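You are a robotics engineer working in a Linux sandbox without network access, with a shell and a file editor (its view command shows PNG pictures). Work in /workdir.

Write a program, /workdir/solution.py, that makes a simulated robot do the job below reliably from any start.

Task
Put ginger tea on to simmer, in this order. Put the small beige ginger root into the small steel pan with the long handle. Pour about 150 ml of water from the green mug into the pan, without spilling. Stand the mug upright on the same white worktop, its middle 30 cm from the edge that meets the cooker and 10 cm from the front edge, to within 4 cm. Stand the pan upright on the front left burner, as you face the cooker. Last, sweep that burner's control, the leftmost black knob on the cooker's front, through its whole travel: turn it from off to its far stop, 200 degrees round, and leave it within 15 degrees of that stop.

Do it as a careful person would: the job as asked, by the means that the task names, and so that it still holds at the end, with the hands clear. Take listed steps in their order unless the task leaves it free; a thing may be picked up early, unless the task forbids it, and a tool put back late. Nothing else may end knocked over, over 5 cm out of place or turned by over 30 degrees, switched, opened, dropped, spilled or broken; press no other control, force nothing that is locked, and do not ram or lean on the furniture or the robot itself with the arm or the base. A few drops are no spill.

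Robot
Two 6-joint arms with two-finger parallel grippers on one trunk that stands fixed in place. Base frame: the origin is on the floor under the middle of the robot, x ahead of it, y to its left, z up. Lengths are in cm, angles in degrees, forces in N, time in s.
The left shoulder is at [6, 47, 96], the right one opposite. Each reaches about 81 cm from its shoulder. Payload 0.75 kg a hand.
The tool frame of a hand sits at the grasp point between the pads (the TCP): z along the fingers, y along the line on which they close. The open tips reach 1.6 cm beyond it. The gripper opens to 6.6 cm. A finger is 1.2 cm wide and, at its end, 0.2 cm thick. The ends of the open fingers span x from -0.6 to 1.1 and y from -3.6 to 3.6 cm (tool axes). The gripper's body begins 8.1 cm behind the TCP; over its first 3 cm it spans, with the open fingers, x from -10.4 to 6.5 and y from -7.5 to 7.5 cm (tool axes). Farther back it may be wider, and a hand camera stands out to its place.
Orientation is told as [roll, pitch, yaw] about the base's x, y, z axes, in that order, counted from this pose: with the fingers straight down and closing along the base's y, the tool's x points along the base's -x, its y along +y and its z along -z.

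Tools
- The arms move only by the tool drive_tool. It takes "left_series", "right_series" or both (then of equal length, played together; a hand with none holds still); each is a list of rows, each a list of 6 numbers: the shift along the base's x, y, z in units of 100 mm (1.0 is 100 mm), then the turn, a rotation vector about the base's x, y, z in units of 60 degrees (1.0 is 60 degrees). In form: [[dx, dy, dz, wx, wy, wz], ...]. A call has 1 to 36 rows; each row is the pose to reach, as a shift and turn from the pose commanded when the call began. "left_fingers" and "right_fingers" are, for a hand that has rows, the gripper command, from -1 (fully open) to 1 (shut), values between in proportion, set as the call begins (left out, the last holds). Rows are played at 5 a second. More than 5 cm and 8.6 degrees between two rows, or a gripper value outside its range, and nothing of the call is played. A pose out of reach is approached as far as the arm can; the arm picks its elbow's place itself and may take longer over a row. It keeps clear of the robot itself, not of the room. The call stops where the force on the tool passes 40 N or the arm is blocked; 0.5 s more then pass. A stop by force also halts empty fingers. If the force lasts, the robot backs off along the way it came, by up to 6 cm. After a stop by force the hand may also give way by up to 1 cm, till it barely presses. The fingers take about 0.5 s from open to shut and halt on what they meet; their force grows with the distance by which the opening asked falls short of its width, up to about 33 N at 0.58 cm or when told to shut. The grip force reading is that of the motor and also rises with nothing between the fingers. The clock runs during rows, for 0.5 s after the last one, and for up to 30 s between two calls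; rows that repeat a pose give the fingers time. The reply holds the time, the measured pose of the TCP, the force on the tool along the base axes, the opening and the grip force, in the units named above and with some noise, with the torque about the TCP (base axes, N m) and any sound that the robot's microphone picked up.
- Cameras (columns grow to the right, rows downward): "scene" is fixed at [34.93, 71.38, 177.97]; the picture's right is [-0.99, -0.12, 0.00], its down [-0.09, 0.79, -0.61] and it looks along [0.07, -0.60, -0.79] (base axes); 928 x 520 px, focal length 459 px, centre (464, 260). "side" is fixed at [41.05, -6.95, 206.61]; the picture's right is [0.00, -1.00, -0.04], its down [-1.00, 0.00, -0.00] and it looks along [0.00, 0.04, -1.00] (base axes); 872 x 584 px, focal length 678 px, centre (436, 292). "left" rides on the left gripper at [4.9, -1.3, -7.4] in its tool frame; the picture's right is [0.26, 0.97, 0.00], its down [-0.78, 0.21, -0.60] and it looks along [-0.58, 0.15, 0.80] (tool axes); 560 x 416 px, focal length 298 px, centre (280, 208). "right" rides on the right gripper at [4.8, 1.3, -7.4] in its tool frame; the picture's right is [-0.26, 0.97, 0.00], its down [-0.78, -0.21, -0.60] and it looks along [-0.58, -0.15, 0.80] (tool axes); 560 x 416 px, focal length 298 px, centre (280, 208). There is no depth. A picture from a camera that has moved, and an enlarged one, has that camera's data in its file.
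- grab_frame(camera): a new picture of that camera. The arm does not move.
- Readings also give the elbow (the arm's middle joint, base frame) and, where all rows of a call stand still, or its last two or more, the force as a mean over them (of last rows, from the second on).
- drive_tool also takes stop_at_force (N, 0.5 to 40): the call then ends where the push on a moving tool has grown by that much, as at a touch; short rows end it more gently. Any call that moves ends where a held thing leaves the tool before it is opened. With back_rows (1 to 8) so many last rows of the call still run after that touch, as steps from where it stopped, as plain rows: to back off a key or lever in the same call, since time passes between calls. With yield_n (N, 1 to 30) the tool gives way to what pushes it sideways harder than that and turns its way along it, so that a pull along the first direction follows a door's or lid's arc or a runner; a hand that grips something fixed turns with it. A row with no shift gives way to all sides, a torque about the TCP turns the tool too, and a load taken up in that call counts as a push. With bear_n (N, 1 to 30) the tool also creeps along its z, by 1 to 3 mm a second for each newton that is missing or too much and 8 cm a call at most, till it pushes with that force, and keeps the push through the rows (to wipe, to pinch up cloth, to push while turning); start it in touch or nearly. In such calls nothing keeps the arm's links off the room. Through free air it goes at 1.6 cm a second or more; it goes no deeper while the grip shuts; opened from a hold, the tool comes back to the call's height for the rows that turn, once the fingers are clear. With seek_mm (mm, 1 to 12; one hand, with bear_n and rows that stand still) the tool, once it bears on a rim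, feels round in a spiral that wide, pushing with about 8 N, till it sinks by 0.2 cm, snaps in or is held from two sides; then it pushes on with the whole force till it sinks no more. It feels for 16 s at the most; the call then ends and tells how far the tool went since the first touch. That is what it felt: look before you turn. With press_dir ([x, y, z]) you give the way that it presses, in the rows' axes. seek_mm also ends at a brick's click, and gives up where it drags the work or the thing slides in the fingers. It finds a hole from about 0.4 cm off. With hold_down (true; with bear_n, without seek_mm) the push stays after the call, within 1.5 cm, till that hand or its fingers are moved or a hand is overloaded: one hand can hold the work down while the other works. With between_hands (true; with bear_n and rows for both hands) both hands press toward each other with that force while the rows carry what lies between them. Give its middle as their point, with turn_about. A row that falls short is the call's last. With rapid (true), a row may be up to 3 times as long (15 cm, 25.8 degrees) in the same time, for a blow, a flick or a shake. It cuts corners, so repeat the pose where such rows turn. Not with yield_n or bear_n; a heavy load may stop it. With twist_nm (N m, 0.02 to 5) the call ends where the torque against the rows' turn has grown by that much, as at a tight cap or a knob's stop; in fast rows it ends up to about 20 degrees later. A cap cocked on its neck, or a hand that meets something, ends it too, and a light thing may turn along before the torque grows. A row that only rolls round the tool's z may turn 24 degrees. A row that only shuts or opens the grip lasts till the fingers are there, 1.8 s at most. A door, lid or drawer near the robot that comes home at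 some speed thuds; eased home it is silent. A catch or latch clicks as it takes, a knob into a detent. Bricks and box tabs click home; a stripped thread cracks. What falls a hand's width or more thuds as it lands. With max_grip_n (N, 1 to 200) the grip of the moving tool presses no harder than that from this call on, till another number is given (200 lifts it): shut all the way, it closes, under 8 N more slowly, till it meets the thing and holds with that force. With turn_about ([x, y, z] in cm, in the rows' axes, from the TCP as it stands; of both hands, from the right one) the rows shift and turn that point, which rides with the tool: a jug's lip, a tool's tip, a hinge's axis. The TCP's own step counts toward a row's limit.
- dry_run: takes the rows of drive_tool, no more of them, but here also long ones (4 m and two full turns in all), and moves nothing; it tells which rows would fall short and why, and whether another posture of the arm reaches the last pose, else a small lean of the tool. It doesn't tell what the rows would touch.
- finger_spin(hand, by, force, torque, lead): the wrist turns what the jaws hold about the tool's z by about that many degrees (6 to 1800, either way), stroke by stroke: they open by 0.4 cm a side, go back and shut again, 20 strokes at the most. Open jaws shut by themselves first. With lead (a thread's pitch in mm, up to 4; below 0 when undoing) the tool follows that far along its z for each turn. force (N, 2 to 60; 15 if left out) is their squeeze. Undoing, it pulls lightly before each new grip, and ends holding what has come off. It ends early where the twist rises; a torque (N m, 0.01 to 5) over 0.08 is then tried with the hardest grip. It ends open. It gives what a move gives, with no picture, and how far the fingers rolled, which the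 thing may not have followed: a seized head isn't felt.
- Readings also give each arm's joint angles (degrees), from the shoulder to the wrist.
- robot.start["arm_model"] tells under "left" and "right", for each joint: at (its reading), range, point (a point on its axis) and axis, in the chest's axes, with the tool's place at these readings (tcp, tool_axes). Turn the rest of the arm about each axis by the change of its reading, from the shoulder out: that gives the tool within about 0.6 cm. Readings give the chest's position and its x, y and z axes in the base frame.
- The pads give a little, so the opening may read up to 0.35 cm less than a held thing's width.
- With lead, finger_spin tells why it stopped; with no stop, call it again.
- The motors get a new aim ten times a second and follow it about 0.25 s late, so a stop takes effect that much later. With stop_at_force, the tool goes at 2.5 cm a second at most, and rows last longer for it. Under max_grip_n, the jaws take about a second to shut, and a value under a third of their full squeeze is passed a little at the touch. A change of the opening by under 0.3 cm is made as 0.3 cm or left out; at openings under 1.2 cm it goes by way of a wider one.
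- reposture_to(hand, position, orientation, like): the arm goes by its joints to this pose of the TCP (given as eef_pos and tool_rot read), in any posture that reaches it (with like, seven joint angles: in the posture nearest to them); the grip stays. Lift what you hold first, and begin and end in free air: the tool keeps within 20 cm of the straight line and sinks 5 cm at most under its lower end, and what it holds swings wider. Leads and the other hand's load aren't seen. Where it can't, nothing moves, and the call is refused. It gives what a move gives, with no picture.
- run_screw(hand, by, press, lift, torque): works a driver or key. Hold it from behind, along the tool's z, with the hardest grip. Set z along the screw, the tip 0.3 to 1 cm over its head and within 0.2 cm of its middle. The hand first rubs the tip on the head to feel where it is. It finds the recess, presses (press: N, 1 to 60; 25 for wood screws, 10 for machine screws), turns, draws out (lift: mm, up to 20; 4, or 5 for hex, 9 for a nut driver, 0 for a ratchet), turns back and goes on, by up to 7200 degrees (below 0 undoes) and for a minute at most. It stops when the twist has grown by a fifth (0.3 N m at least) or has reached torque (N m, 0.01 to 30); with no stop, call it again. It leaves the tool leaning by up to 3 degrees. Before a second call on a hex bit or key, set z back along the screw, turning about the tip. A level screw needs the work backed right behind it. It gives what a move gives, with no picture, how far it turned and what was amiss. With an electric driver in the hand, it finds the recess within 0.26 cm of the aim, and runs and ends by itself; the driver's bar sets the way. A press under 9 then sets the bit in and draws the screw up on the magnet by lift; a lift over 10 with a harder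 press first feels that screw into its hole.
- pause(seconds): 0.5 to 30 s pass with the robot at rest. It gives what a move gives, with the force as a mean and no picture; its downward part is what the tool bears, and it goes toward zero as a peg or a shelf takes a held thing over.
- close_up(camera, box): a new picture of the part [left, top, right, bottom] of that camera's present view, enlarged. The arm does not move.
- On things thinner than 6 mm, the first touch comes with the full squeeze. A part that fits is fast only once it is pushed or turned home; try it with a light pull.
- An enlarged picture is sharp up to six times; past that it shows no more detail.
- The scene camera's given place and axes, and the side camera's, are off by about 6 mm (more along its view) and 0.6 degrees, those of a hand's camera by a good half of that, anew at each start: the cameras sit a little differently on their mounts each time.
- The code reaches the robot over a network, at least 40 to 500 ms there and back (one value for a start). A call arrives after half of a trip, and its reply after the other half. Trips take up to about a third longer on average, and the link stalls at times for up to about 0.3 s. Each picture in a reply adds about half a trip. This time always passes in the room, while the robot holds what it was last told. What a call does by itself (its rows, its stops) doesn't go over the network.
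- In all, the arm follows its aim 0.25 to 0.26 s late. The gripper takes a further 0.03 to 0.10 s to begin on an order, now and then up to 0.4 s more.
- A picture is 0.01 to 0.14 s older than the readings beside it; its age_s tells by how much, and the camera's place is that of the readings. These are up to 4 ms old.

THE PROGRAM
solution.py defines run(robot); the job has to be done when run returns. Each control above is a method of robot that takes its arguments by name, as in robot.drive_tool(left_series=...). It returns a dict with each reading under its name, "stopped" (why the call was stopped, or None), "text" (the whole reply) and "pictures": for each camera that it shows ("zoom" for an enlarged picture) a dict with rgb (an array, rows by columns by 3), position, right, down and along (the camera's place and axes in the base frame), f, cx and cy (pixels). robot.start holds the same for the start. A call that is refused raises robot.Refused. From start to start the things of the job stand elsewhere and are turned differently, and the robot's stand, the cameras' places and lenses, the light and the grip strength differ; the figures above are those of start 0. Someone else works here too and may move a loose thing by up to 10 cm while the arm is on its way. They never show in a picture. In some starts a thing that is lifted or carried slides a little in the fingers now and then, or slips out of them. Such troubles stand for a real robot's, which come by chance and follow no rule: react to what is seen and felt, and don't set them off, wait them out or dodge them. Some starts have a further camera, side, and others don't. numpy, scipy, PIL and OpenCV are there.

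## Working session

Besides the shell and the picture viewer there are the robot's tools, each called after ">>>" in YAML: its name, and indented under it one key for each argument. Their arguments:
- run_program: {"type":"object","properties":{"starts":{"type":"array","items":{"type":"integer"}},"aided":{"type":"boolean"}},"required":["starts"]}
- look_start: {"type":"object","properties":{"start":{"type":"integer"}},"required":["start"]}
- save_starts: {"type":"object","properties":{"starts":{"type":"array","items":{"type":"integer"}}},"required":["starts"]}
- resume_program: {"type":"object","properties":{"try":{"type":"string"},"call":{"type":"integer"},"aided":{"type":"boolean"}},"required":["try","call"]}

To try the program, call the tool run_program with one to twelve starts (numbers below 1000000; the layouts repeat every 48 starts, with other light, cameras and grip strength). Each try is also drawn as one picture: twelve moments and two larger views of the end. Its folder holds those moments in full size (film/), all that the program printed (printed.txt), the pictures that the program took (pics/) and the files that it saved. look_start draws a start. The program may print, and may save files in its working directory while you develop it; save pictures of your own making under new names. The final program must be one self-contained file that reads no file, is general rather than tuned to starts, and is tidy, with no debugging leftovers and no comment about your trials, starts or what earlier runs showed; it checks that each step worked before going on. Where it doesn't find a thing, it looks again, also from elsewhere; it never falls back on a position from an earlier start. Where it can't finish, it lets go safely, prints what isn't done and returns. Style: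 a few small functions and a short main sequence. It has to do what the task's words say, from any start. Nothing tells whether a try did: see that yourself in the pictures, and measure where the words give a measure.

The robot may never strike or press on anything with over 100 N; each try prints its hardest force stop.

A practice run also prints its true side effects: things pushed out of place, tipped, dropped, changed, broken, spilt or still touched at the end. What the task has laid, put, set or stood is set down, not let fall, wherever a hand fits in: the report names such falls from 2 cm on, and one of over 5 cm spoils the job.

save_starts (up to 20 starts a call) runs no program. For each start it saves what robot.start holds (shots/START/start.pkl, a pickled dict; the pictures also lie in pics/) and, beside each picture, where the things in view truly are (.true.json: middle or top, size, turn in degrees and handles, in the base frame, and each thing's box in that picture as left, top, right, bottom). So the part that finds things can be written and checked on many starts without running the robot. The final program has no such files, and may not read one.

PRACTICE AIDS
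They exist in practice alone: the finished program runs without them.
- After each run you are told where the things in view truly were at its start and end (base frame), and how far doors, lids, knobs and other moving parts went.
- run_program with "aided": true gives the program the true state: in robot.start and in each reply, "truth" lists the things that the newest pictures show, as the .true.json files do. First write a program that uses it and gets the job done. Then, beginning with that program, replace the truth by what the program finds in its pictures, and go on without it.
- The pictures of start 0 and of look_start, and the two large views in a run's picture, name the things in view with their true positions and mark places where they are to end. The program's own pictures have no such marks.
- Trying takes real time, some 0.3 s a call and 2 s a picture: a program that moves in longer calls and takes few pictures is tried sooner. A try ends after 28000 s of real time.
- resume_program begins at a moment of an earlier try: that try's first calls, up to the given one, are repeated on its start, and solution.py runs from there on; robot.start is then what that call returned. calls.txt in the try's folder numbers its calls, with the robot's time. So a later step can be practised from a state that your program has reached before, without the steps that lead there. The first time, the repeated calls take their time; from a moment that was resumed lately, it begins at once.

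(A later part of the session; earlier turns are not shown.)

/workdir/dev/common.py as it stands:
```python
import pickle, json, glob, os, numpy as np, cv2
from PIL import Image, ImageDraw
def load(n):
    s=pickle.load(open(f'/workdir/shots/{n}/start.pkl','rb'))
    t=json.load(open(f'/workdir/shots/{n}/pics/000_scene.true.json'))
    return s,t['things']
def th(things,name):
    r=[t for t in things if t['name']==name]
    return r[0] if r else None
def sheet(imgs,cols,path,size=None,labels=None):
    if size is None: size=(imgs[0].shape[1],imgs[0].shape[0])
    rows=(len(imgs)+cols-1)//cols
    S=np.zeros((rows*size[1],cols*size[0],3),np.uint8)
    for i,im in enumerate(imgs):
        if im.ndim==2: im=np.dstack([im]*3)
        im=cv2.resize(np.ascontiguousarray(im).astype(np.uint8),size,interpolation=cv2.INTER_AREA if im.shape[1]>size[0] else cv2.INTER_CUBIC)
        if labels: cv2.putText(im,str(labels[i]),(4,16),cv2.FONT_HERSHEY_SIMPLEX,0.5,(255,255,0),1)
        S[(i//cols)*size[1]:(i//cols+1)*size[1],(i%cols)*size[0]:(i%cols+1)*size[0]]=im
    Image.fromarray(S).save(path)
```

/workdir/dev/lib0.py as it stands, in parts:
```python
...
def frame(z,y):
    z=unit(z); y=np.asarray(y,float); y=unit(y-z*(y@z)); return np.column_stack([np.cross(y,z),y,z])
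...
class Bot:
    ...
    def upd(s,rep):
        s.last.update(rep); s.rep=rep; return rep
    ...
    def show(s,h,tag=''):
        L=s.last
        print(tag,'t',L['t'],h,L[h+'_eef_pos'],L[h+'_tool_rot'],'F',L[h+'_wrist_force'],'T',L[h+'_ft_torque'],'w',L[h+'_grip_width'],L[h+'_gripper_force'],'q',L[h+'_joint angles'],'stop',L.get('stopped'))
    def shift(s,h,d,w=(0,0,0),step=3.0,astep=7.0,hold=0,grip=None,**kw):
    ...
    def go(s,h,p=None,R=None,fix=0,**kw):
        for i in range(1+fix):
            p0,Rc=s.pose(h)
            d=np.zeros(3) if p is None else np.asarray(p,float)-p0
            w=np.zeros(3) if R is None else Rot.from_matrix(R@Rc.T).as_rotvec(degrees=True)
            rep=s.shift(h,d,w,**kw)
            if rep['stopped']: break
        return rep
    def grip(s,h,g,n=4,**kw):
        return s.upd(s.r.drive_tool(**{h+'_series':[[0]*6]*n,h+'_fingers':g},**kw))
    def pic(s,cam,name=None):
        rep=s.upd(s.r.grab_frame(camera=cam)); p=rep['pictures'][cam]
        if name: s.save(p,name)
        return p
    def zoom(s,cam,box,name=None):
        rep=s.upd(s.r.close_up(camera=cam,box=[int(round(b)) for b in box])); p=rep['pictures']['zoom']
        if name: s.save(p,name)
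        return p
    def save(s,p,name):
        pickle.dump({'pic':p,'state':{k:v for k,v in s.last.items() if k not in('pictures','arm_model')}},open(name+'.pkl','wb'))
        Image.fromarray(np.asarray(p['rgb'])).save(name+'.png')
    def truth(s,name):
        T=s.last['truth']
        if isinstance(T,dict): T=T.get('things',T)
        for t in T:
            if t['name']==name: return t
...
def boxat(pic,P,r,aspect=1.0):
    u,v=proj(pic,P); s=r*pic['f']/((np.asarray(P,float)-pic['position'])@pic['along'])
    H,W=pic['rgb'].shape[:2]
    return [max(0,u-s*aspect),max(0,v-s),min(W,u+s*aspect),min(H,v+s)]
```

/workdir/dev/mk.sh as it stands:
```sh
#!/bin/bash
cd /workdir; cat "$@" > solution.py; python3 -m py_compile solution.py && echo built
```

>>> run_program:
  starts: [0]
  aided: true

```text
start 0: the program ran to its end; ended at 22 s after 18 calls; force stops 0; side effects: none; picture: runs/004_start0/film.png
truly, at the start (base frame, cm): ginger root middle [43.6, 0.8, 92.4], turned -80.0 degrees; milk pan middle [61.9, 1.9, 96.3], turned -125.0 degrees; mug middle [48.4, 12.9, 96.1], turned 150.0 degrees; left worktop top [54.0, 23.0, 91.4], turned -90.0 degrees; front left ring top [56.5, -26.5, 94.6], turned -90.0 degrees; front left knob middle [36.8, -22.9, 85.3], turned to 0.0 degrees (shut 0.0, open 200.0); back right knob middle [36.8, -60.0, 85.3], turned to 0.0 degrees (shut 0.0, open 200.0); back left knob middle [36.8, -34.0, 85.3], turned to 0.0 degrees (shut 0.0, open 200.0); front right knob middle [36.8, -71.1, 85.3], turned to 0.0 degrees (shut 0.0, open 200.0); burner cap middle [56.5, -67.5, 92.7], turned -90.0 degrees; burner cap middle [56.5, -26.5, 92.7], turned -90.0 degrees
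truly, at the end (base frame, cm): ginger root middle [43.6, 0.8, 92.4], turned -80.0 degrees; milk pan middle [61.9, 1.9, 96.3], turned -125.0 degrees; mug middle [48.4, 12.9, 96.1], turned 150.0 degrees; left worktop top [54.0, 23.0, 91.4], turned -90.0 degrees; front left ring top [56.5, -26.5, 94.6], turned -90.0 degrees; front left knob middle [36.8, -22.9, 85.3], turned to 0.0 degrees (shut 0.0, open 200.0); back left knob middle [36.8, -34.0, 85.3], turned to 0.0 degrees (shut 0.0, open 200.0); burner cap middle [56.5, -26.5, 92.7], turned -90.0 degrees; apple middle [75.5, 15.2, 97.5], turned -104.0 degrees; orange middle [74.9, 29.8, 98.0], turned -54.0 degrees; orange middle [78.3, 22.4, 98.3], turned -51.0 degrees; utensil drawer middle [62.4, 23.4, 77.4], slid to 0.0 (shut 0.0, open 40.0); back right knob middle [36.8, -60.0, 85.3], turned to 0.0 degrees (shut 0.0, open 200.0); left hob grate middle [68.2, -29.4, 92.7], turned -90.0 degrees; orange middle [82.4, 12.7, 97.7], turned -91.0 degrees; orange middle [80.2, 35.9, 99.2], turned -110.0 degrees
truly, parts that move: front left knob turns from 0 (shut) to 200 (open) degrees: 0 at the start, 0 to 0 on the way, 0 at the end; back right knob turns from 0 (shut) to 200 (open) degrees: 0 at the start, 0 to 0 on the way, 0 at the end; back left knob turns from 0 (shut) to 200 (open) degrees: 0 at the start, 0 to 0 on the way, 0 at the end; front right knob turns from 0 (shut) to 200 (open) degrees: 0 at the start, 0 to 0 on the way, 0 at the end; utensil drawer slides from 0 (shut) to 400 (open) mm: 0 at the start, 0 to 0 on the way, 0 at the end
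": [92.4, 93.1]}, {"name": "burner cap", "centre": [56.5, -26.5, 92.7], "size": [8.0, 8.0, 0.7], "yaw": -90.0, "tilt": 0, "foot_top_z": [92.4, 93.1]}]
scene mug (520, 928, 3) 3269.0 674.1 178.1
scene milk pan (520, 928, 3) 1767.7 766.4 381.3
scene front left knob (520, 928, 3) 4261.4 166.9 845.0
side mug (584, 872, 3) 4041.9 1011.1 548.2
side milk pan (584, 872, 3) 2021.0 523.9 667.4
side front left knob (584, 872, 3) 4401.2 -303.7 123.3
6.49 times; it has an f, cx and cy of its own
t: 8.3
left_eef_pos: [44.38, 20.95, 111.84]
left_tool_rot: [0.0, 0.0, -39.5]
left_wrist_force: [-20.8, 15.6, -15.7]
left_ft_torque: [-0.14, -0.34, 0.09]
left_grip_width: 6.6
left_gripper_force: 0.1
left_joint angles: [34.2, 26.6, 0.0, 40.5, 0.0, 112.9, -5.4]
left_elbow: [21.5, 36.5, 120.22]
right_eef_pos: [30.02, -46.98, 115.82]
right_tool_rot: [0.1, 0.5, 0.0]
right_wrist_force: [-0.3, -0.1, -0.9]
right_ft_torque: [-0.06, -0.21, -0.03]
right_grip_width: 6.6
right_gripper_force: 0.0
right_joint angles: [0.0, -19.2, 0.0, 90.7, 0.1, 109.0, -0.1]
right_elbow: [1.7, -47.01, 126.32]
left joints allow a turn about the tool's z of: [170.0, -180.0]
chest position: [0.01, 0.0, 96.0]
chest axes: [[1.0, 0.0, 0.0], [0.0, 1.0, 0.0], [0.0, 0.0, 1.0]]
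dict_keys(['stopped', 'text', 't', 'left_eef_pos', 'left_tool_rot', 'left_wrist_force', 'left_ft_torque', 'left_grip_width', 'left_gripper_force', 'left_joint angles', 'left_elbow', 'right_eef_pos', 'right_tool_rot', 'right_wrist_force', 'right_ft_torque', 'right_grip_width', 'right_gripper_force', 'right_joint angles', 'right_elbow', "left joints allow a turn about the tool's z of", 'chest position', 'chest axes', 'truth', 'pictures']) dict_keys([])
 t 8.3 left [44.38, 20.95, 111.84] [0.0, 0.0, -39.5] F [-20.8, 15.6, -15.7] T [-0.14, -0.34, 0.09] w 6.6 0.1 q [34.2, 26.6, 0.0, 40.5, 0.0, 112.9, -5.4] stop None
 t 10.5 left [46.05, 18.63, 110.45] [0.3, 1.9, -40.1] F [-18.6, 14.5, -23.2] T [-3.15, -4.51, -0.08] w 6.6 0.0 q [35.5, 40.7, 0.0, 18.0, -0.5, 123.2, -5.0] stop None
 t 13.9 right [28.61, -23.37, 110.16] [-0.8, 0.0, 0.0] F [-7.7, -9.9, -7.9] T [-0.18, 0.32, 0.08] w 6.6 0.1 q [46.6, -5.3, 0.0, 88.2, -0.5, 97.7, 46.5] stop None
 t 16.9 right [30.85, -22.43, 91.93] [0.5, -0.5, 0.2] F [0.5, 1.5, 5.2] T [-0.26, 0.14, 0.05] w 6.6 0.1 q [44.7, 3.9, 0.0, 113.1, 0.0, 62.4, 44.4] stop None
 t 19.8 right [31.81, -23.19, 88.52] [-0.7, -34.3, -0.2] F [6.1, 8.7, -1.8] T [-0.26, 0.0, -0.24] w 6.6 0.0 q [58.9, 1.2, 0.0, 132.8, -50.7, 39.3, 97.8] stop None
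```

```bash
cd /workdir && ls runs/004_start0 runs/004_start0/pics | head -80; cat runs/004_start0/calls.txt | cut -c1-200; head -c 1500 runs/004_start0/printed.txt; python3 -c "
import sys; sys.path.insert(0,'dev')
from common import *
d='runs/004_start0/'
import glob
f=lambda n:np.array(Image.open(glob.glob(d+'**/'+n+'.png',recursive=True)[0]))
sheet([f(n) for n in ['scene_mug','scene_pan','scene_knob','side_mug','side_pan','side_knob']],3,'dev/a.png',(640,400))
sheet([f(n) for n in ['L1','L2','R1','R2','R3','S1']],3,'dev/b.png',(640,470))
"
```

```text
runs/004_start0:
L1.pkl
L1.png
L2.pkl
L2.png
R1.pkl
R1.png
R2.pkl
R2.png
R3.pkl
R3.png
S1.pkl
S1.png
S2.pkl
S2.png
calls.txt
film
film.png
pics
printed.txt
scene_knob.pkl
scene_knob.png
scene_mug.pkl
scene_mug.png
scene_pan.pkl
scene_pan.png
side_knob.pkl
side_knob.png
side_mug.pkl
side_mug.png
side_pan.pkl
side_pan.png
solution.py

runs/004_start0/pics:
000_left.json
000_left.png
000_right.json
000_right.png
000_scene.json
000_scene.png
000_side.json
000_side.png
001_zoom.json
001_zoom.png
002_zoom.json
002_zoom.png
003_zoom.json
003_zoom.png
004_zoom.json
004_zoom.png
005_zoom.json
005_zoom.png
006_zoom.json
006_zoom.png
009_left.json
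009_left.png
011_left.json
011_left.png
014_right.json
014_right.png
016_right.json
016_right.png
019_right.json
019_right.png
020_scene.json
020_scene.png
021_side.json
021_side.png
1 0.2 s close_up
2 1.1 s close_up
3 2.0 s close_up
4 2.9 s close_up
5 3.8 s close_up
6 4.7 s close_up
7 8.3 s drive_tool
8 8.7 s grab_frame
9 10.5 s drive_tool
10 10.9 s grab_frame
11 13.9 s drive_tool
12 14.3 s grab_frame
13 16.9 s drive_tool
14 17.5 s grab_frame
15 19.8 s drive_tool
16 20.2 s grab_frame
17 20.9 s grab_frame
18 21.7 s grab_frame
dict_keys(['stopped', 'text', 't', 'left_eef_pos', 'left_tool_rot', 'left_wrist_force', 'left_ft_torque', 'left_grip_width', 'left_gripper_force', 'left_joint angles', 'left_elbow', 'right_eef_pos', 'right_tool_rot', 'right_wrist_force', 'right_ft_torque', 'right_grip_width', 'right_gripper_force', 'right_joint angles', 'right_elbow', 'chest position', 'chest axes', 'truth', 'pictures', 'arm_model'])
[{"name": "ginger root", "centre": [43.6, 0.8, 92.4], "size": [6.6, 2.8, 2.2], "yaw": -80.0, "tilt": 10, "foot_top_z": [90.9, 93.9]}, {"name": "milk pan", "centre": [61.9, 1.9, 96.3], "size": [28.8, 14.5, 9.8], "yaw": -125.0, "tilt": 0, "foot_top_z": [91.4, 101.2], "handles": [[57.3, -5.3, 99.0]]}, {"name": "mug", "centre": [48.4, 12.9, 96.1], "size": [11.6, 7.8, 9.5], "yaw": 150.0, "tilt": 0, "foot_top_z": [91.4, 100.9], "handles": [[43.8, 15.6, 96.9]]}, {"name": "left worktop", "top": [54.0, 23.0, 91.4], "size": [58.0, 22.0], "yaw": -90.0}, {"name": "front left ring", "top": [56.5, -26.5, 94.6], "size": [17.0, 17.0], "yaw": -90.0}, {"name": "front left knob", "centre": [36.8, -22.9, 85.3], "handles": [[35.4, -22.9, 85.3]], "moves": "turns", "axis": [-1.0, 0.0, 0.0], "pivot": [38.2, -22.9, 85.3], "now": 0.0, "shut_open": [0.0, 200.0]}, {"name": "back right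 knob", "centre": [36.8, -60.0, 85.3], "handles": [[35.4, -60.0, 85.3]], "moves": "turns", "axis": [-1.0, 0.0, 0.0], "pivot": [38.2, -60.0, 85.3], "now": 0.0, "shut_open": [0.0, 200.0]}, {"name": "back left knob", "centre": [36
```

View /workdir/dev/a.png

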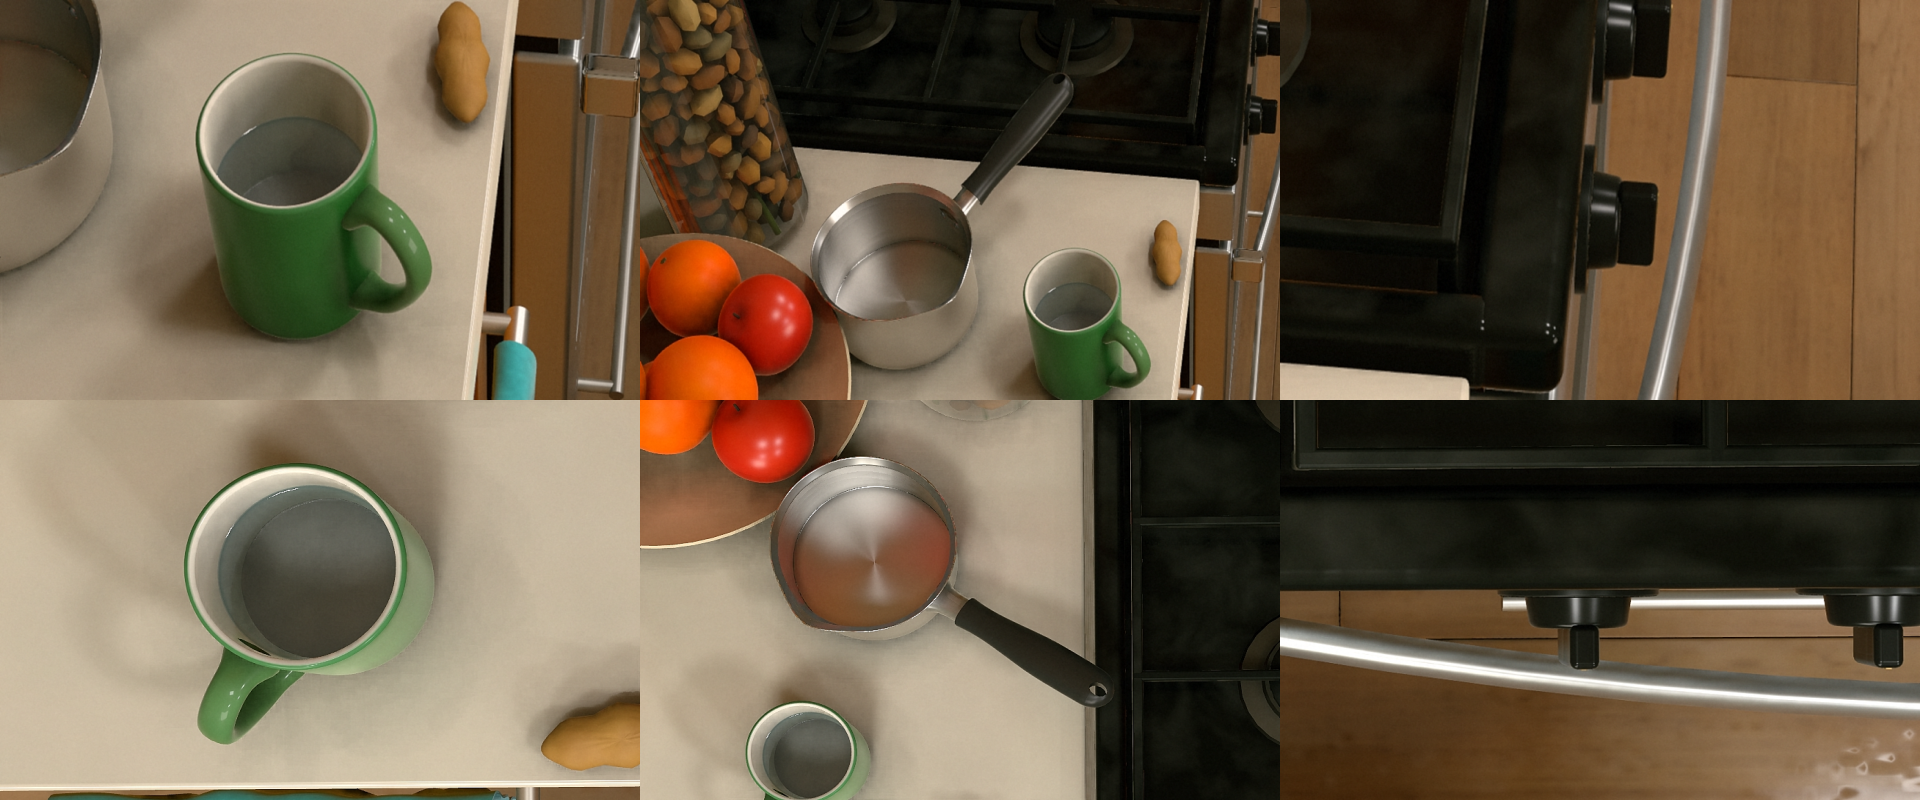

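View /workdir/dev/b.png

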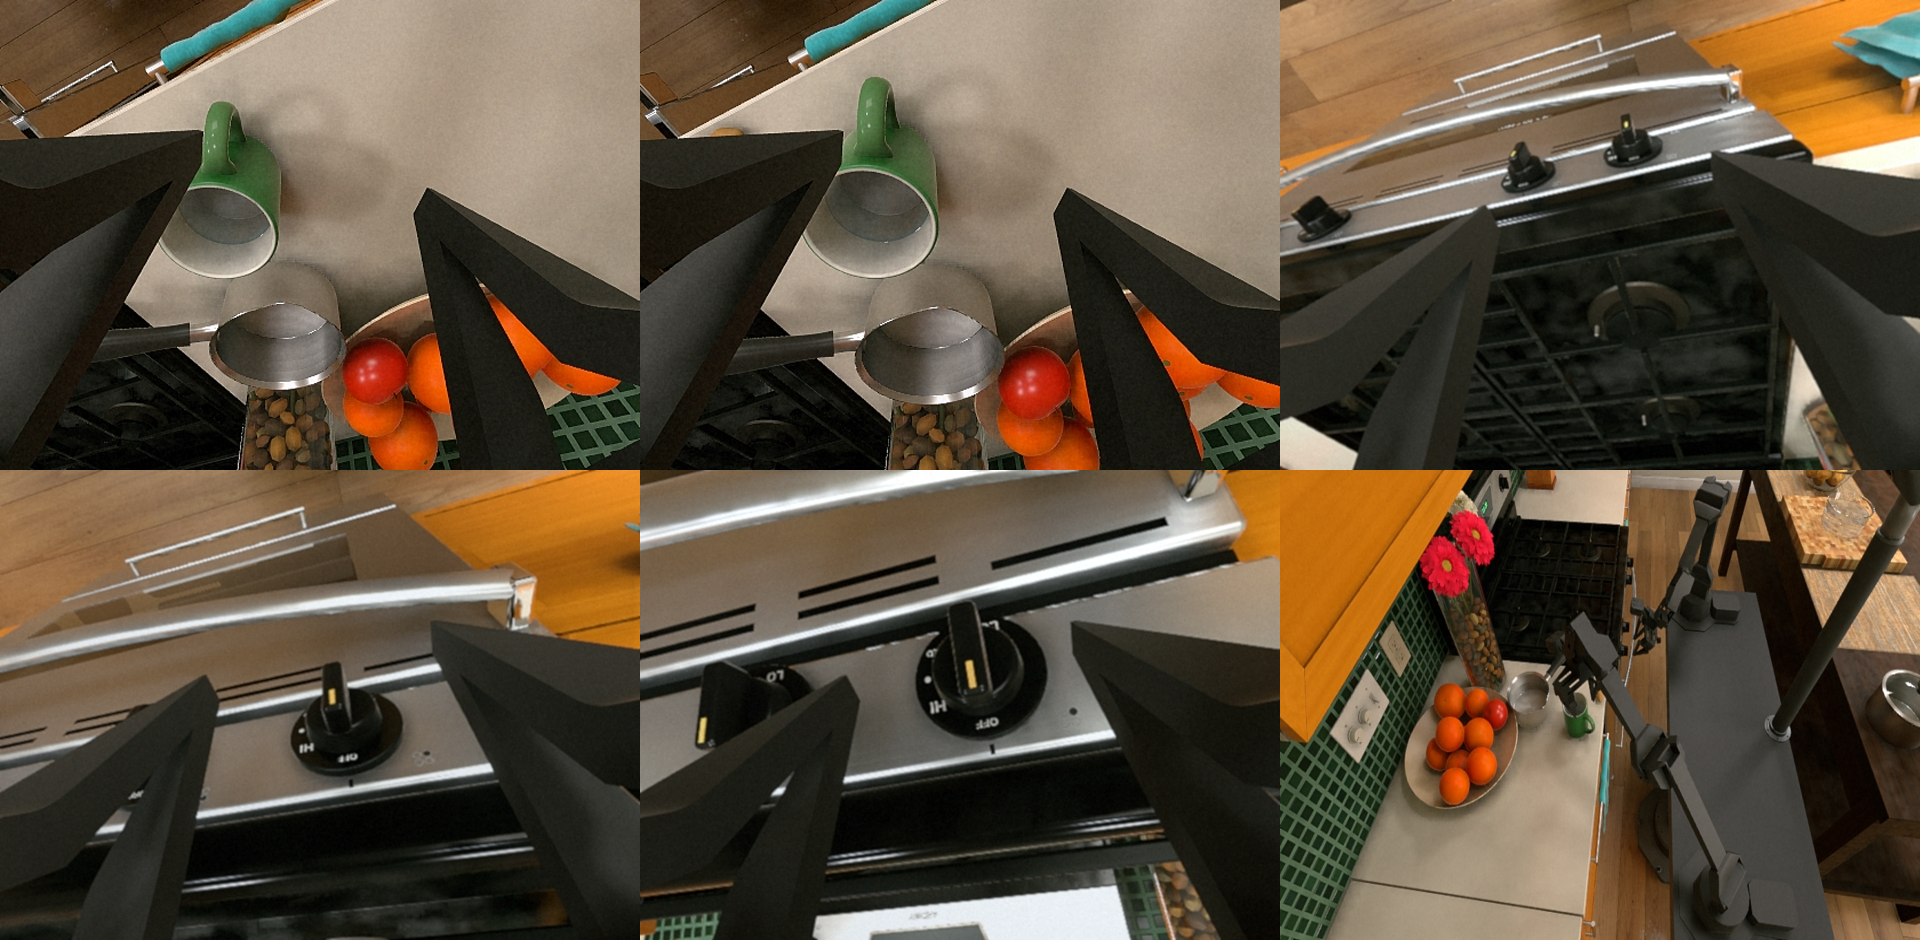

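```bash
cd /workdir
cat > dev/e2.py <<'EOF'
def run(robot):
    b=Bot(robot)
    P=robot.start['pictures']
    for cam in('scene','side'):
        for nm in('mug','milk pan'):
            t=b.truth(nm)
            z=b.zoom(cam,boxat(P[cam],t['centre'],13 if 'pan' in nm else 8),f'{cam}_{nm.split()[-1]}')
EOF
dev/mk.sh dev/lib0.py dev/e2.py
```

```text
built
```

>>> run_program:
  starts: [4,6]
  aided: true

```text
start 4: the program ran to its end; ended at 2 s after 4 calls; force stops 0; side effects: none; picture: runs/005_start4/film.png
truly, at the start (base frame, cm): ginger root middle [35.0, 9.2, 92.4], turned 86.0 degrees; milk pan middle [51.9, 11.9, 96.3], turned -125.0 degrees; mug middle [38.4, 22.9, 96.1], turned 150.0 degrees; left worktop top [44.0, 33.0, 91.4], turned -90.0 degrees; front left ring top [46.5, -16.5, 94.6], turned -90.0 degrees; front left knob middle [26.8, -12.9, 85.3], turned to 0.0 degrees (shut 0.0, open 200.0); burner cap middle [46.5, -57.5, 92.7], turned -90.0 degrees; back right knob middle [26.8, -50.0, 85.3], turned to 0.0 degrees (shut 0.0, open 200.0); front right knob middle [26.8, -61.1, 85.3], turned to 0.0 degrees (shut 0.0, open 200.0); right hob grate middle [58.2, -54.6, 92.7], turned -90.0 degrees; back left knob middle [26.8, -24.0, 85.3], turned to 0.0 degrees (shut 0.0, open 200.0); burner cap middle [46.5, -16.5, 92.7], turned -90.0 degrees; pink gerbera middle [71.2, 8.6, 115.6], turned -90.0 degrees; left hob grate middle [58.2, -19.4, 92.7], turned -90.0 degrees; apple middle [65.5, 25.2, 97.5], turned -104.0 degrees; pink gerbera middle [71.4, 13.8, 115.3], turned -90.0 degrees
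truly, at the end (base frame, cm): ginger root middle [35.0, 9.2, 92.4], turned 86.0 degrees; milk pan middle [51.9, 11.9, 96.3], turned -125.0 degrees; mug middle [38.4, 22.9, 96.1], turned 150.0 degrees; left worktop top [44.0, 33.0, 91.4], turned -90.0 degrees; front left ring top [46.5, -16.5, 94.6], turned -90.0 degrees; front left knob middle [26.8, -12.9, 85.3], turned to 0.0 degrees (shut 0.0, open 200.0); burner cap middle [46.5, -57.5, 92.7], turned -90.0 degrees; back right knob middle [26.8, -50.0, 85.3], turned to 0.0 degrees (shut 0.0, open 200.0); front right knob middle [26.8, -61.1, 85.3], turned to 0.0 degrees (shut 0.0, open 200.0); right hob grate middle [58.2, -54.6, 92.7], turned -90.0 degrees; back left knob middle [26.8, -24.0, 85.3], turned to 0.0 degrees (shut 0.0, open 200.0); burner cap middle [46.5, -16.5, 92.7], turned -90.0 degrees; pink gerbera middle [71.2, 8.6, 115.6], turned -90.0 degrees; left hob grate middle [58.2, -19.4, 92.7], turned -90.0 degrees; apple middle [65.5, 25.2, 97.5], turned -104.0 degrees; pink gerbera middle [71.4, 13.8, 115.3], turned -90.0 degrees
truly, parts that move: front left knob turns from 0 (shut) to 200 (open) degrees: 0 at the start, 0 to 0 on the way, 0 at the end; back right knob turns from 0 (shut) to 200 (open) degrees: 0 at the start, 0 to 0 on the way, 0 at the end; front right knob turns from 0 (shut) to 200 (open) degrees: 0 at the start, 0 to 0 on the way, 0 at the end; back left knob turns from 0 (shut) to 200 (open) degrees: 0 at the start, 0 to 0 on the way, 0 at the end

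start 6: the program ran to its end; ended at 3 s after 4 calls; force stops 0; side effects: none; picture: runs/005_start6/film.png
truly, at the start (base frame, cm): ginger root middle [34.6, -10.2, 92.4], turned 92.0 degrees; milk pan middle [51.9, -8.2, 96.3], turned -125.0 degrees; mug middle [38.4, 2.9, 96.1], turned 150.0 degrees; left worktop top [44.0, 13.0, 91.4], turned -90.0 degrees; front left ring top [46.5, -36.5, 94.6], turned -90.0 degrees; front left knob middle [26.8, -32.9, 85.3], turned to 0.0 degrees (shut 0.0, open 200.0); burner cap middle [46.5, -36.5, 92.7], turned -90.0 degrees; pink gerbera middle [71.2, -11.4, 115.6], turned -90.0 degrees; back left knob middle [26.8, -44.0, 85.3], turned to 0.0 degrees (shut 0.0, open 200.0)
truly, at the end (base frame, cm): ginger root middle [34.6, -10.2, 92.4], turned 92.0 degrees; milk pan middle [51.9, -8.2, 96.3], turned -125.0 degrees; mug middle [38.4, 2.9, 96.1], turned 150.0 degrees; left worktop top [44.0, 13.0, 91.4], turned -90.0 degrees; front left ring top [46.5, -36.5, 94.6], turned -90.0 degrees; front left knob middle [26.8, -32.9, 85.3], turned to 0.0 degrees (shut 0.0, open 200.0); burner cap middle [46.5, -36.5, 92.7], turned -90.0 degrees; pink gerbera middle [71.2, -11.4, 115.6], turned -90.0 degrees; back left knob middle [26.8, -44.0, 85.3], turned to 0.0 degrees (shut 0.0, open 200.0)
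truly, parts that move: front left knob turns from 0 (shut) to 200 (open) degrees: 0 at the start, 0 to 0 on the way, 0 at the end; back left knob turns from 0 (shut) to 200 (open) degrees: 0 at the start, 0 to 0 on the way, 0 at the end
```

```bash
cd /workdir && cat >> dev/common.py <<'EOF'
def lp(path): return pickle.load(open(path+'.pkl','rb'))
def proj(pic,P):
    d=np.asarray(P,float)-pic['position']; z=d@pic['along']
    return np.stack([pic['cx']+pic['f']*(d@pic['right'])/z,pic['cy']+pic['f']*(d@pic['down'])/z],-1)
def rect(pic,o,a,b,ar,br,res=30,grid=1,gain=1):
    """picture on plane o+s*a+t*b ; s to the right, t up"""
    s=np.arange(ar[0],ar[1],1/res); t=np.arange(br[1],br[0],-1/res)
    P=np.asarray(o,float)+s[None,:,None]*np.asarray(a,float)+t[:,None,None]*np.asarray(b,float)
    uv=(proj(pic,P)-0.5).astype(np.float32)
    im=cv2.remap(np.ascontiguousarray(pic['rgb']),uv[...,0],uv[...,1],cv2.INTER_LINEAR)
    if gain!=1: im=(255*(im/255.)**(1/gain)).astype(np.uint8)
    if grid:
        ov=im.copy()
        for g in np.arange(np.ceil(ar[0]/grid)*grid,ar[1],grid):
            x=int(round((g-ar[0])*res)); cv2.line(ov,(x,0),(x,len(t)),(255,0,0) if abs(g)<1e-6 else (0,255,255),1); cv2.putText(im,f'{g:g}',(x+1,10),0,0.35,(255,255,0));cv2.putText(ov,f'{g:g}',(x+1,10),0,0.35,(255,255,0))
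        for g in np.arange(np.ceil(br[0]/grid)*grid,br[1],grid):
            y=int(round((br[1]-g)*res)); cv2.line(ov,(0,y),(len(s),y),(255,0,0) if abs(g)<1e-6 else (0,255,255),1); cv2.putText(im,f'{g:g}',(1,y-1),0,0.35,(255,255,0));cv2.putText(ov,f'{g:g}',(1,y-1),0,0.35,(255,255,0))
        im=cv2.addWeighted(im,0.7,ov,0.3,0)
    return im
def paste(ims,path,W=1900):
    x=y=h=0; pos=[]
    for im in ims:
        if x+im.shape[1]>W: x=0;y+=h;h=0
        pos.append((x,y)); x+=im.shape[1]+4; h=max(h,im.shape[0]+4)
    S=np.zeros((y+h,max(p[0]+im.shape[1] for p,im in zip(pos,ims)),3),np.uint8)
    for (x,y),im in zip(pos,ims): S[y:y+im.shape[0],x:x+im.shape[1]]=im if im.ndim==3 else im[...,None]
    Image.fromarray(S).save(path)
def az(d): return np.array([np.cos(np.radians(d)),np.sin(np.radians(d)),0])
Z=np.array([0,0,1.])
EOF
python3 -c "
import sys; sys.path.insert(0,'dev')
from common import *
ims=[]
p=lp('runs/005_start4/scene_mug')['pic']
ims.append(rect(p,[40,22,91.4],az(150),Z,(-6,10),(-3,14),32))
p=lp('runs/005_start6/scene_pan')['pic']
ims.append(rect(p,[57,-2,91.4],az(-125),Z,(-9,24),(-3,14),32))
p=lp('runs/004_start0/side_mug')['pic']
ims.append(rect(p,[50,12,91.4+9.5],az(150),az(240),(-6,10),(-8,8),32))
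p=lp('runs/004_start0/side_pan')['pic']
ims.append(rect(p,[67,8,91.4+7.5],az(-125),az(-35),(-9,24),(-9,8),32))
paste(ims,'dev/a.png')
"
```

```text
(no output)
```

View /workdir/dev/a.png

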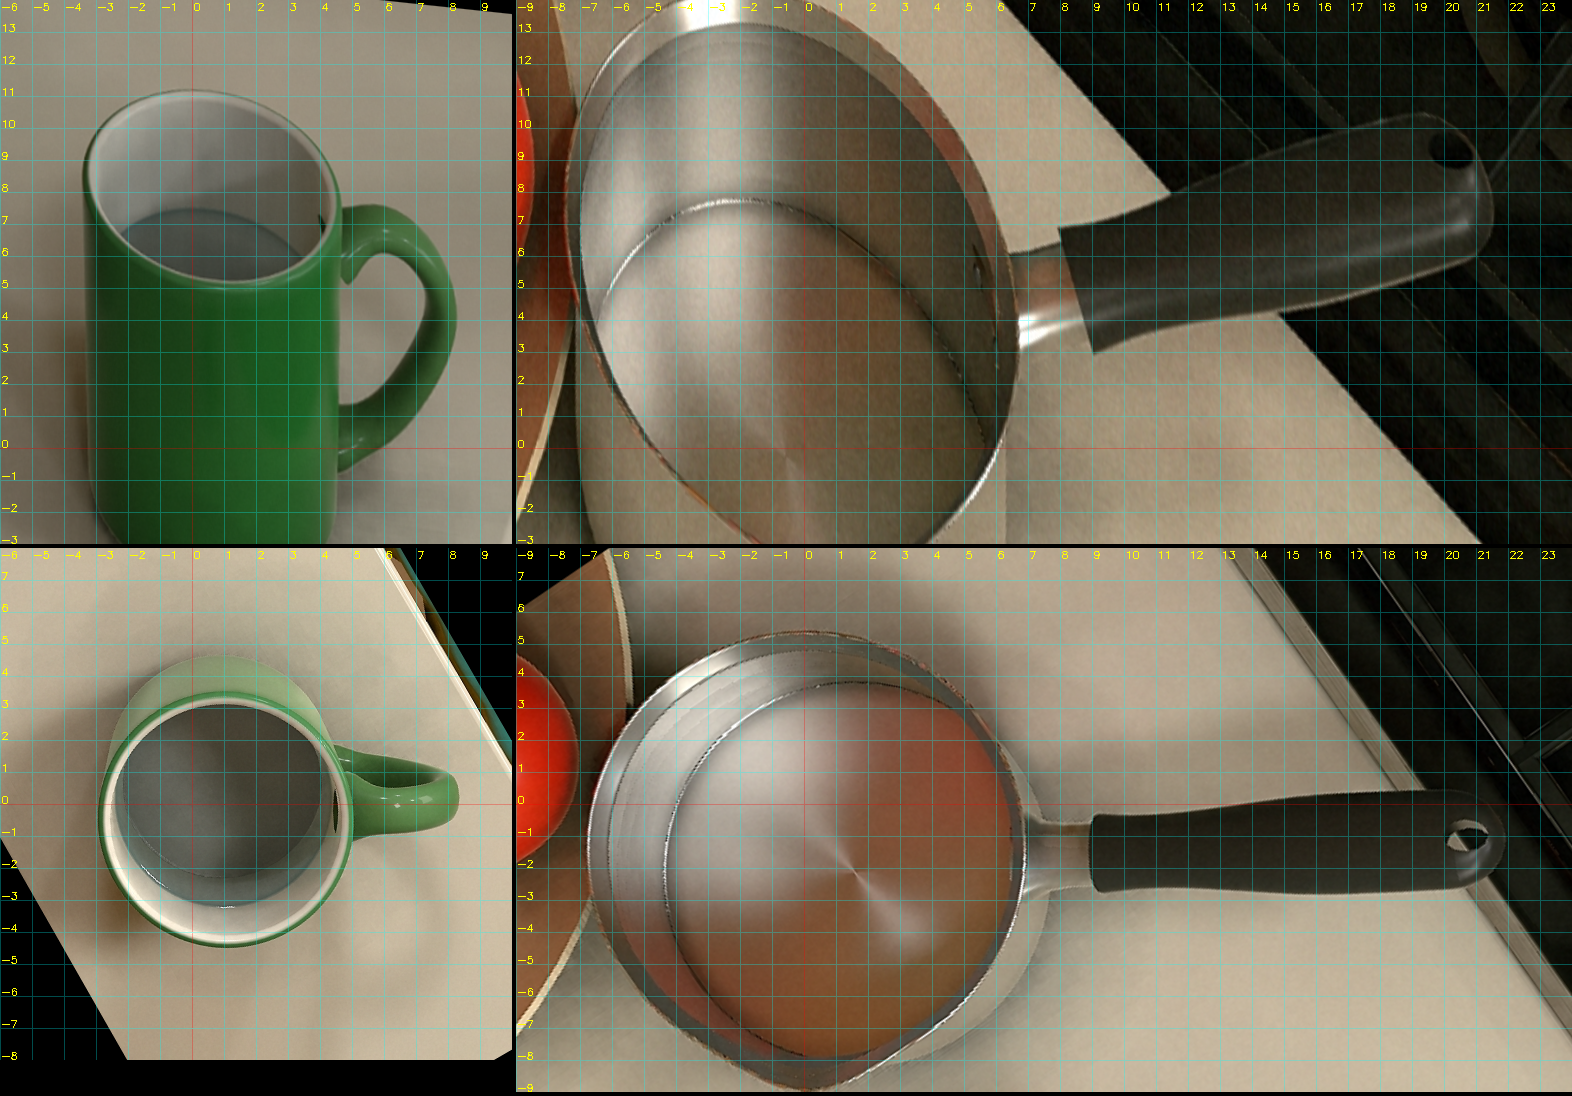

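```bash
cd /workdir
cat >> dev/lib0.py <<'EOF'
def az(d): return np.array([np.cos(np.radians(d)),np.sin(np.radians(d)),0])
Z=np.array([0,0,1.])
def aim(heading,pitch):
    return frame(az(heading)*np.cos(np.radians(pitch))-Z*np.sin(np.radians(pitch)),az(heading+90))
def mugstate(b):
    t=b.truth('mug'); return np.r_[np.array(t['centre'][:2])-1.9*az(t['yaw'])[:2],91.4],t['yaw']
def brief(t): return {k:v for k,v in t.items() if k not in('name','size','box')}
EOF
cat > dev/e3.py <<'EOF'
def run(robot):
    b=Bot(robot); h='left'
    for i,(pitch,r,z) in enumerate([(15,6.0,7.8),(35,5.9,7.0),(50,5.9,5.8),(68,6.1,4.0),(5,6.2,5.5)]):
        m,yaw=mugstate(b); R=aim(yaw+180,pitch); G=m+r*az(yaw)+z*Z
        b.go(h,G-6*R[:,2]+Z*(6 if i==0 else 0),R,grip=-0.3); b.go(h,G-5*R[:,2],R,fix=1)
        b.pic(h,f'pre{i}')
        b.go(h,G,R,step=1.5,fix=1); b.show(h,'at'); b.pic(h,f'at{i}')
        b.grip(h,1); b.show(h,'gripped'); b.pic(h,f'g{i}'); print(brief(b.truth('mug')))
        b.shift(h,[0,0,5],step=1,hold=5); b.show(h,'lifted'); b.pic(h,f'l{i}'); print(brief(b.truth('mug')))
        b.zoom('scene',boxat(robot.start['pictures']['scene'],G,14),f's{i}')
        b.upd(robot.pause(seconds=5)); print(brief(b.truth('mug')))
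        b.shift(h,[0,0,-5],step=1,hold=2); b.grip(h,-0.3); b.shift(h,-5*R[:,2]); b.pic(h); print(brief(b.truth('mug')))
EOF
dev/mk.sh dev/lib0.py dev/e3.py
```

```text
built
```

>>> run_program:
  starts: [4]
  aided: true

```text
start 4: the program ran to its end; ended at 114 s after 85 calls; force stops 0; side effects: none; picture: runs/006_start4/film.png
truly, at the start (base frame, cm): ginger root middle [35.0, 9.2, 92.4], turned 86.0 degrees; milk pan middle [51.9, 11.9, 96.3], turned -125.0 degrees; mug middle [38.4, 22.9, 96.1], turned 150.0 degrees; left worktop top [44.0, 33.0, 91.4], turned -90.0 degrees; front left ring top [46.5, -16.5, 94.6], turned -90.0 degrees; front left knob middle [26.8, -12.9, 85.3], turned to 0.0 degrees (shut 0.0, open 200.0); burner cap middle [46.5, -57.5, 92.7], turned -90.0 degrees; back right knob middle [26.8, -50.0, 85.3], turned to 0.0 degrees (shut 0.0, open 200.0); front right knob middle [26.8, -61.1, 85.3], turned to 0.0 degrees (shut 0.0, open 200.0); right hob grate middle [58.2, -54.6, 92.7], turned -90.0 degrees; back left knob middle [26.8, -24.0, 85.3], turned to 0.0 degrees (shut 0.0, open 200.0); burner cap middle [46.5, -16.5, 92.7], turned -90.0 degrees; pink gerbera middle [71.2, 8.6, 115.6], turned -90.0 degrees; left hob grate middle [58.2, -19.4, 92.7], turned -90.0 degrees; apple middle [65.5, 25.2, 97.5], turned -104.0 degrees; pink gerbera middle [71.4, 13.8, 115.3], turned -90.0 degrees
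truly, at the end (base frame, cm): ginger root middle [35.0, 9.2, 92.4], turned 86.0 degrees; milk pan middle [51.9, 11.9, 96.3], turned -125.0 degrees; mug middle [35.4, 27.3, 96.1], turned 143.0 degrees; left worktop top [44.0, 33.0, 91.4], turned -90.0 degrees; front left ring top [46.5, -16.5, 94.6], turned -90.0 degrees; front left knob middle [26.8, -12.9, 85.3], turned to 0.0 degrees (shut 0.0, open 200.0); wide hand towel middle [30.3, 27.4, 69.5], its own corners [[29.3, 37.5, 60.1], [29.5, 18.6, 59.5], [30.4, 18.1, 58.4], [30.9, 36.8, 58.3]], 8% lying open; burner cap middle [46.5, -57.5, 92.7], turned -90.0 degrees; utensil drawer middle [52.4, 33.4, 77.4], slid to 0.0 (shut 0.0, open 40.0); back right knob middle [26.8, -50.0, 85.3], turned to 0.0 degrees (shut 0.0, open 200.0); front right knob middle [26.8, -61.1, 85.3], turned to 0.0 degrees (shut 0.0, open 200.0); orange middle [64.9, 39.8, 98.0], turned -54.0 degrees; right hob grate middle [58.2, -54.6, 92.7], turned -90.0 degrees; apple middle [65.5, 25.2, 97.5], turned -104.0 degrees; back left knob middle [26.8, -24.0, 85.3], turned to 0.0 degrees (shut 0.0, open 200.0); orange middle [68.3, 32.4, 98.3], turned -51.0 degrees
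truly, parts that move: front left knob turns from 0 (shut) to 200 (open) degrees: 0 at the start, 0 to 0 on the way, 0 at the end; back right knob turns from 0 (shut) to 200 (open) degrees: 0 at the start, 0 to 0 on the way, 0 at the end; front right knob turns from 0 (shut) to 200 (open) degrees: 0 at the start, 0 to 0 on the way, 0 at the end; back left knob turns from 0 (shut) to 200 (open) degrees: 0 at the start, 0 to 0 on the way, 0 at the end; utensil drawer slides from 0 (shut) to 400 (open) mm: 0 at the start, 0 to 0 on the way, 0 at the end
.2 left [32.29, 29.14, 100.7] [-0.1, -38.2, -32.0] F [3.1, -2.9, -11.7] T [-0.08, -0.28, -0.02] w 1.01 33.3 q [35.4, -28.8, 0.0, 135.7, -3.5, 35.0, 5.5] stop None
{'centre': [35.2, 27.5, 97.8], 'yaw': 144.0, 'tilt': 24, 'foot_top_z': [91.0, 104.5], 'handles': [[31.6, 30.2, 100.6]]}
{'centre': [35.3, 27.5, 97.8], 'yaw': 144.0, 'tilt': 25, 'foot_top_z': [91.0, 104.7], 'handles': [[31.6, 30.2, 100.8]]}
{'centre': [35.7, 27.1, 96.1], 'yaw': 142.0, 'tilt': 0, 'foot_top_z': [91.4, 100.9], 'handles': [[31.4, 30.3, 96.9]]}
at t 73.6 left [32.4, 29.69, 95.32] [-0.1, -22.2, -37.8] F [1.1, 0.1, 7.2] T [0.22, 0.32, -0.05] w 4.26 0.0 q [31.7, -17.1, 0.0, 132.0, 3.5, 43.2, -8.3] stop None
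gripped t 75.5 left [32.4, 29.68, 95.29] [-0.1, -22.1, -38.2] F [-4.3, 3.4, 1.8] T [-0.26, -0.28, 0.07] w 1.38 33.3 q [31.7, -17.1, 0.0, 132.0, 3.6, 43.3, -8.7] stop None
{'centre': [35.8, 27.2, 96.1], 'yaw': 140.0, 'tilt': 0, 'foot_top_z': [91.4, 100.9], 'handles': [[31.8, 30.7, 96.9]]}
lifted t 78.4 left [32.18, 29.68, 98.89] [-0.4, -19.6, -38.3] F [2.3, -1.9, -11.4] T [-0.15, -0.19, -0.01] w 1.38 32.8 q [31.8, -18.8, 0.0, 125.5, 3.2, 53.9, -8.1] stop None
{'centre': [36.1, 26.9, 97.8], 'yaw': 141.0, 'tilt': 26, 'foot_top_z': [90.9, 104.7], 'handles': [[32.7, 29.8, 100.9]]}
{'centre': [36.2, 26.9, 97.9], 'yaw': 141.0, 'tilt': 27, 'foot_top_z': [90.9, 104.9], 'handles': [[32.8, 29.7, 101.1]]}
{'centre': [35.8, 27.3, 96.1], 'yaw': 141.0, 'tilt': 0, 'foot_top_z': [91.4, 100.9], 'handles': [[31.7, 30.6, 96.9]]}
at t 97.3 left [32.51, 29.99, 96.67] [1.6, -84.4, -40.3] F [-4.0, 4.3, 0.6] T [0.17, 0.27, -0.05] w 4.29 0.1 q [22.4, -9.4, 0.0, 168.0, 161.9, 63.9, -173.7] stop None
gripped t 99.1 left [32.49, 29.87, 96.74] [4.3, -84.5, -43.2] F [-3.3, 4.0, -0.3] T [-0.14, -0.34, -0.16] w 0.86 32.7 q [22.9, -9.4, 0.0, 167.9, 162.2, 63.9, -174.0] stop None
{'centre': [36.0, 27.6, 96.2], 'yaw': 135.0, 'tilt': 0, 'foot_top_z': [91.4, 100.9], 'handles': [[32.2, 31.3, 97.0]]}
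lifted t 102.0 left [32.54, 29.93, 100.54] [1.6, -82.9, -40.4] F [4.8, 0.6, -20.7] T [-0.08, -0.09, -0.02] w 0.86 32.9 q [22.7, -25.8, 0.0, 164.7, 156.6, 43.8, -165.0] stop None
{'centre': [35.8, 27.7, 99.4], 'yaw': 136.0, 'tilt': 7, 'foot_top_z': [93.9, 104.9], 'handles': [[32.1, 31.3, 100.8]]}
{'centre': [35.8, 27.6, 99.6], 'yaw': 136.0, 'tilt': 7, 'foot_top_z': [94.1, 105.1], 'handles': [[32.1, 31.3, 101.0]]}
{'centre': [35.4, 27.3, 96.1], 'yaw': 143.0, 'tilt': 0, 'foot_top_z': [91.4, 100.9], 'handles': [[31.1, 30.5, 96.9]]}
```

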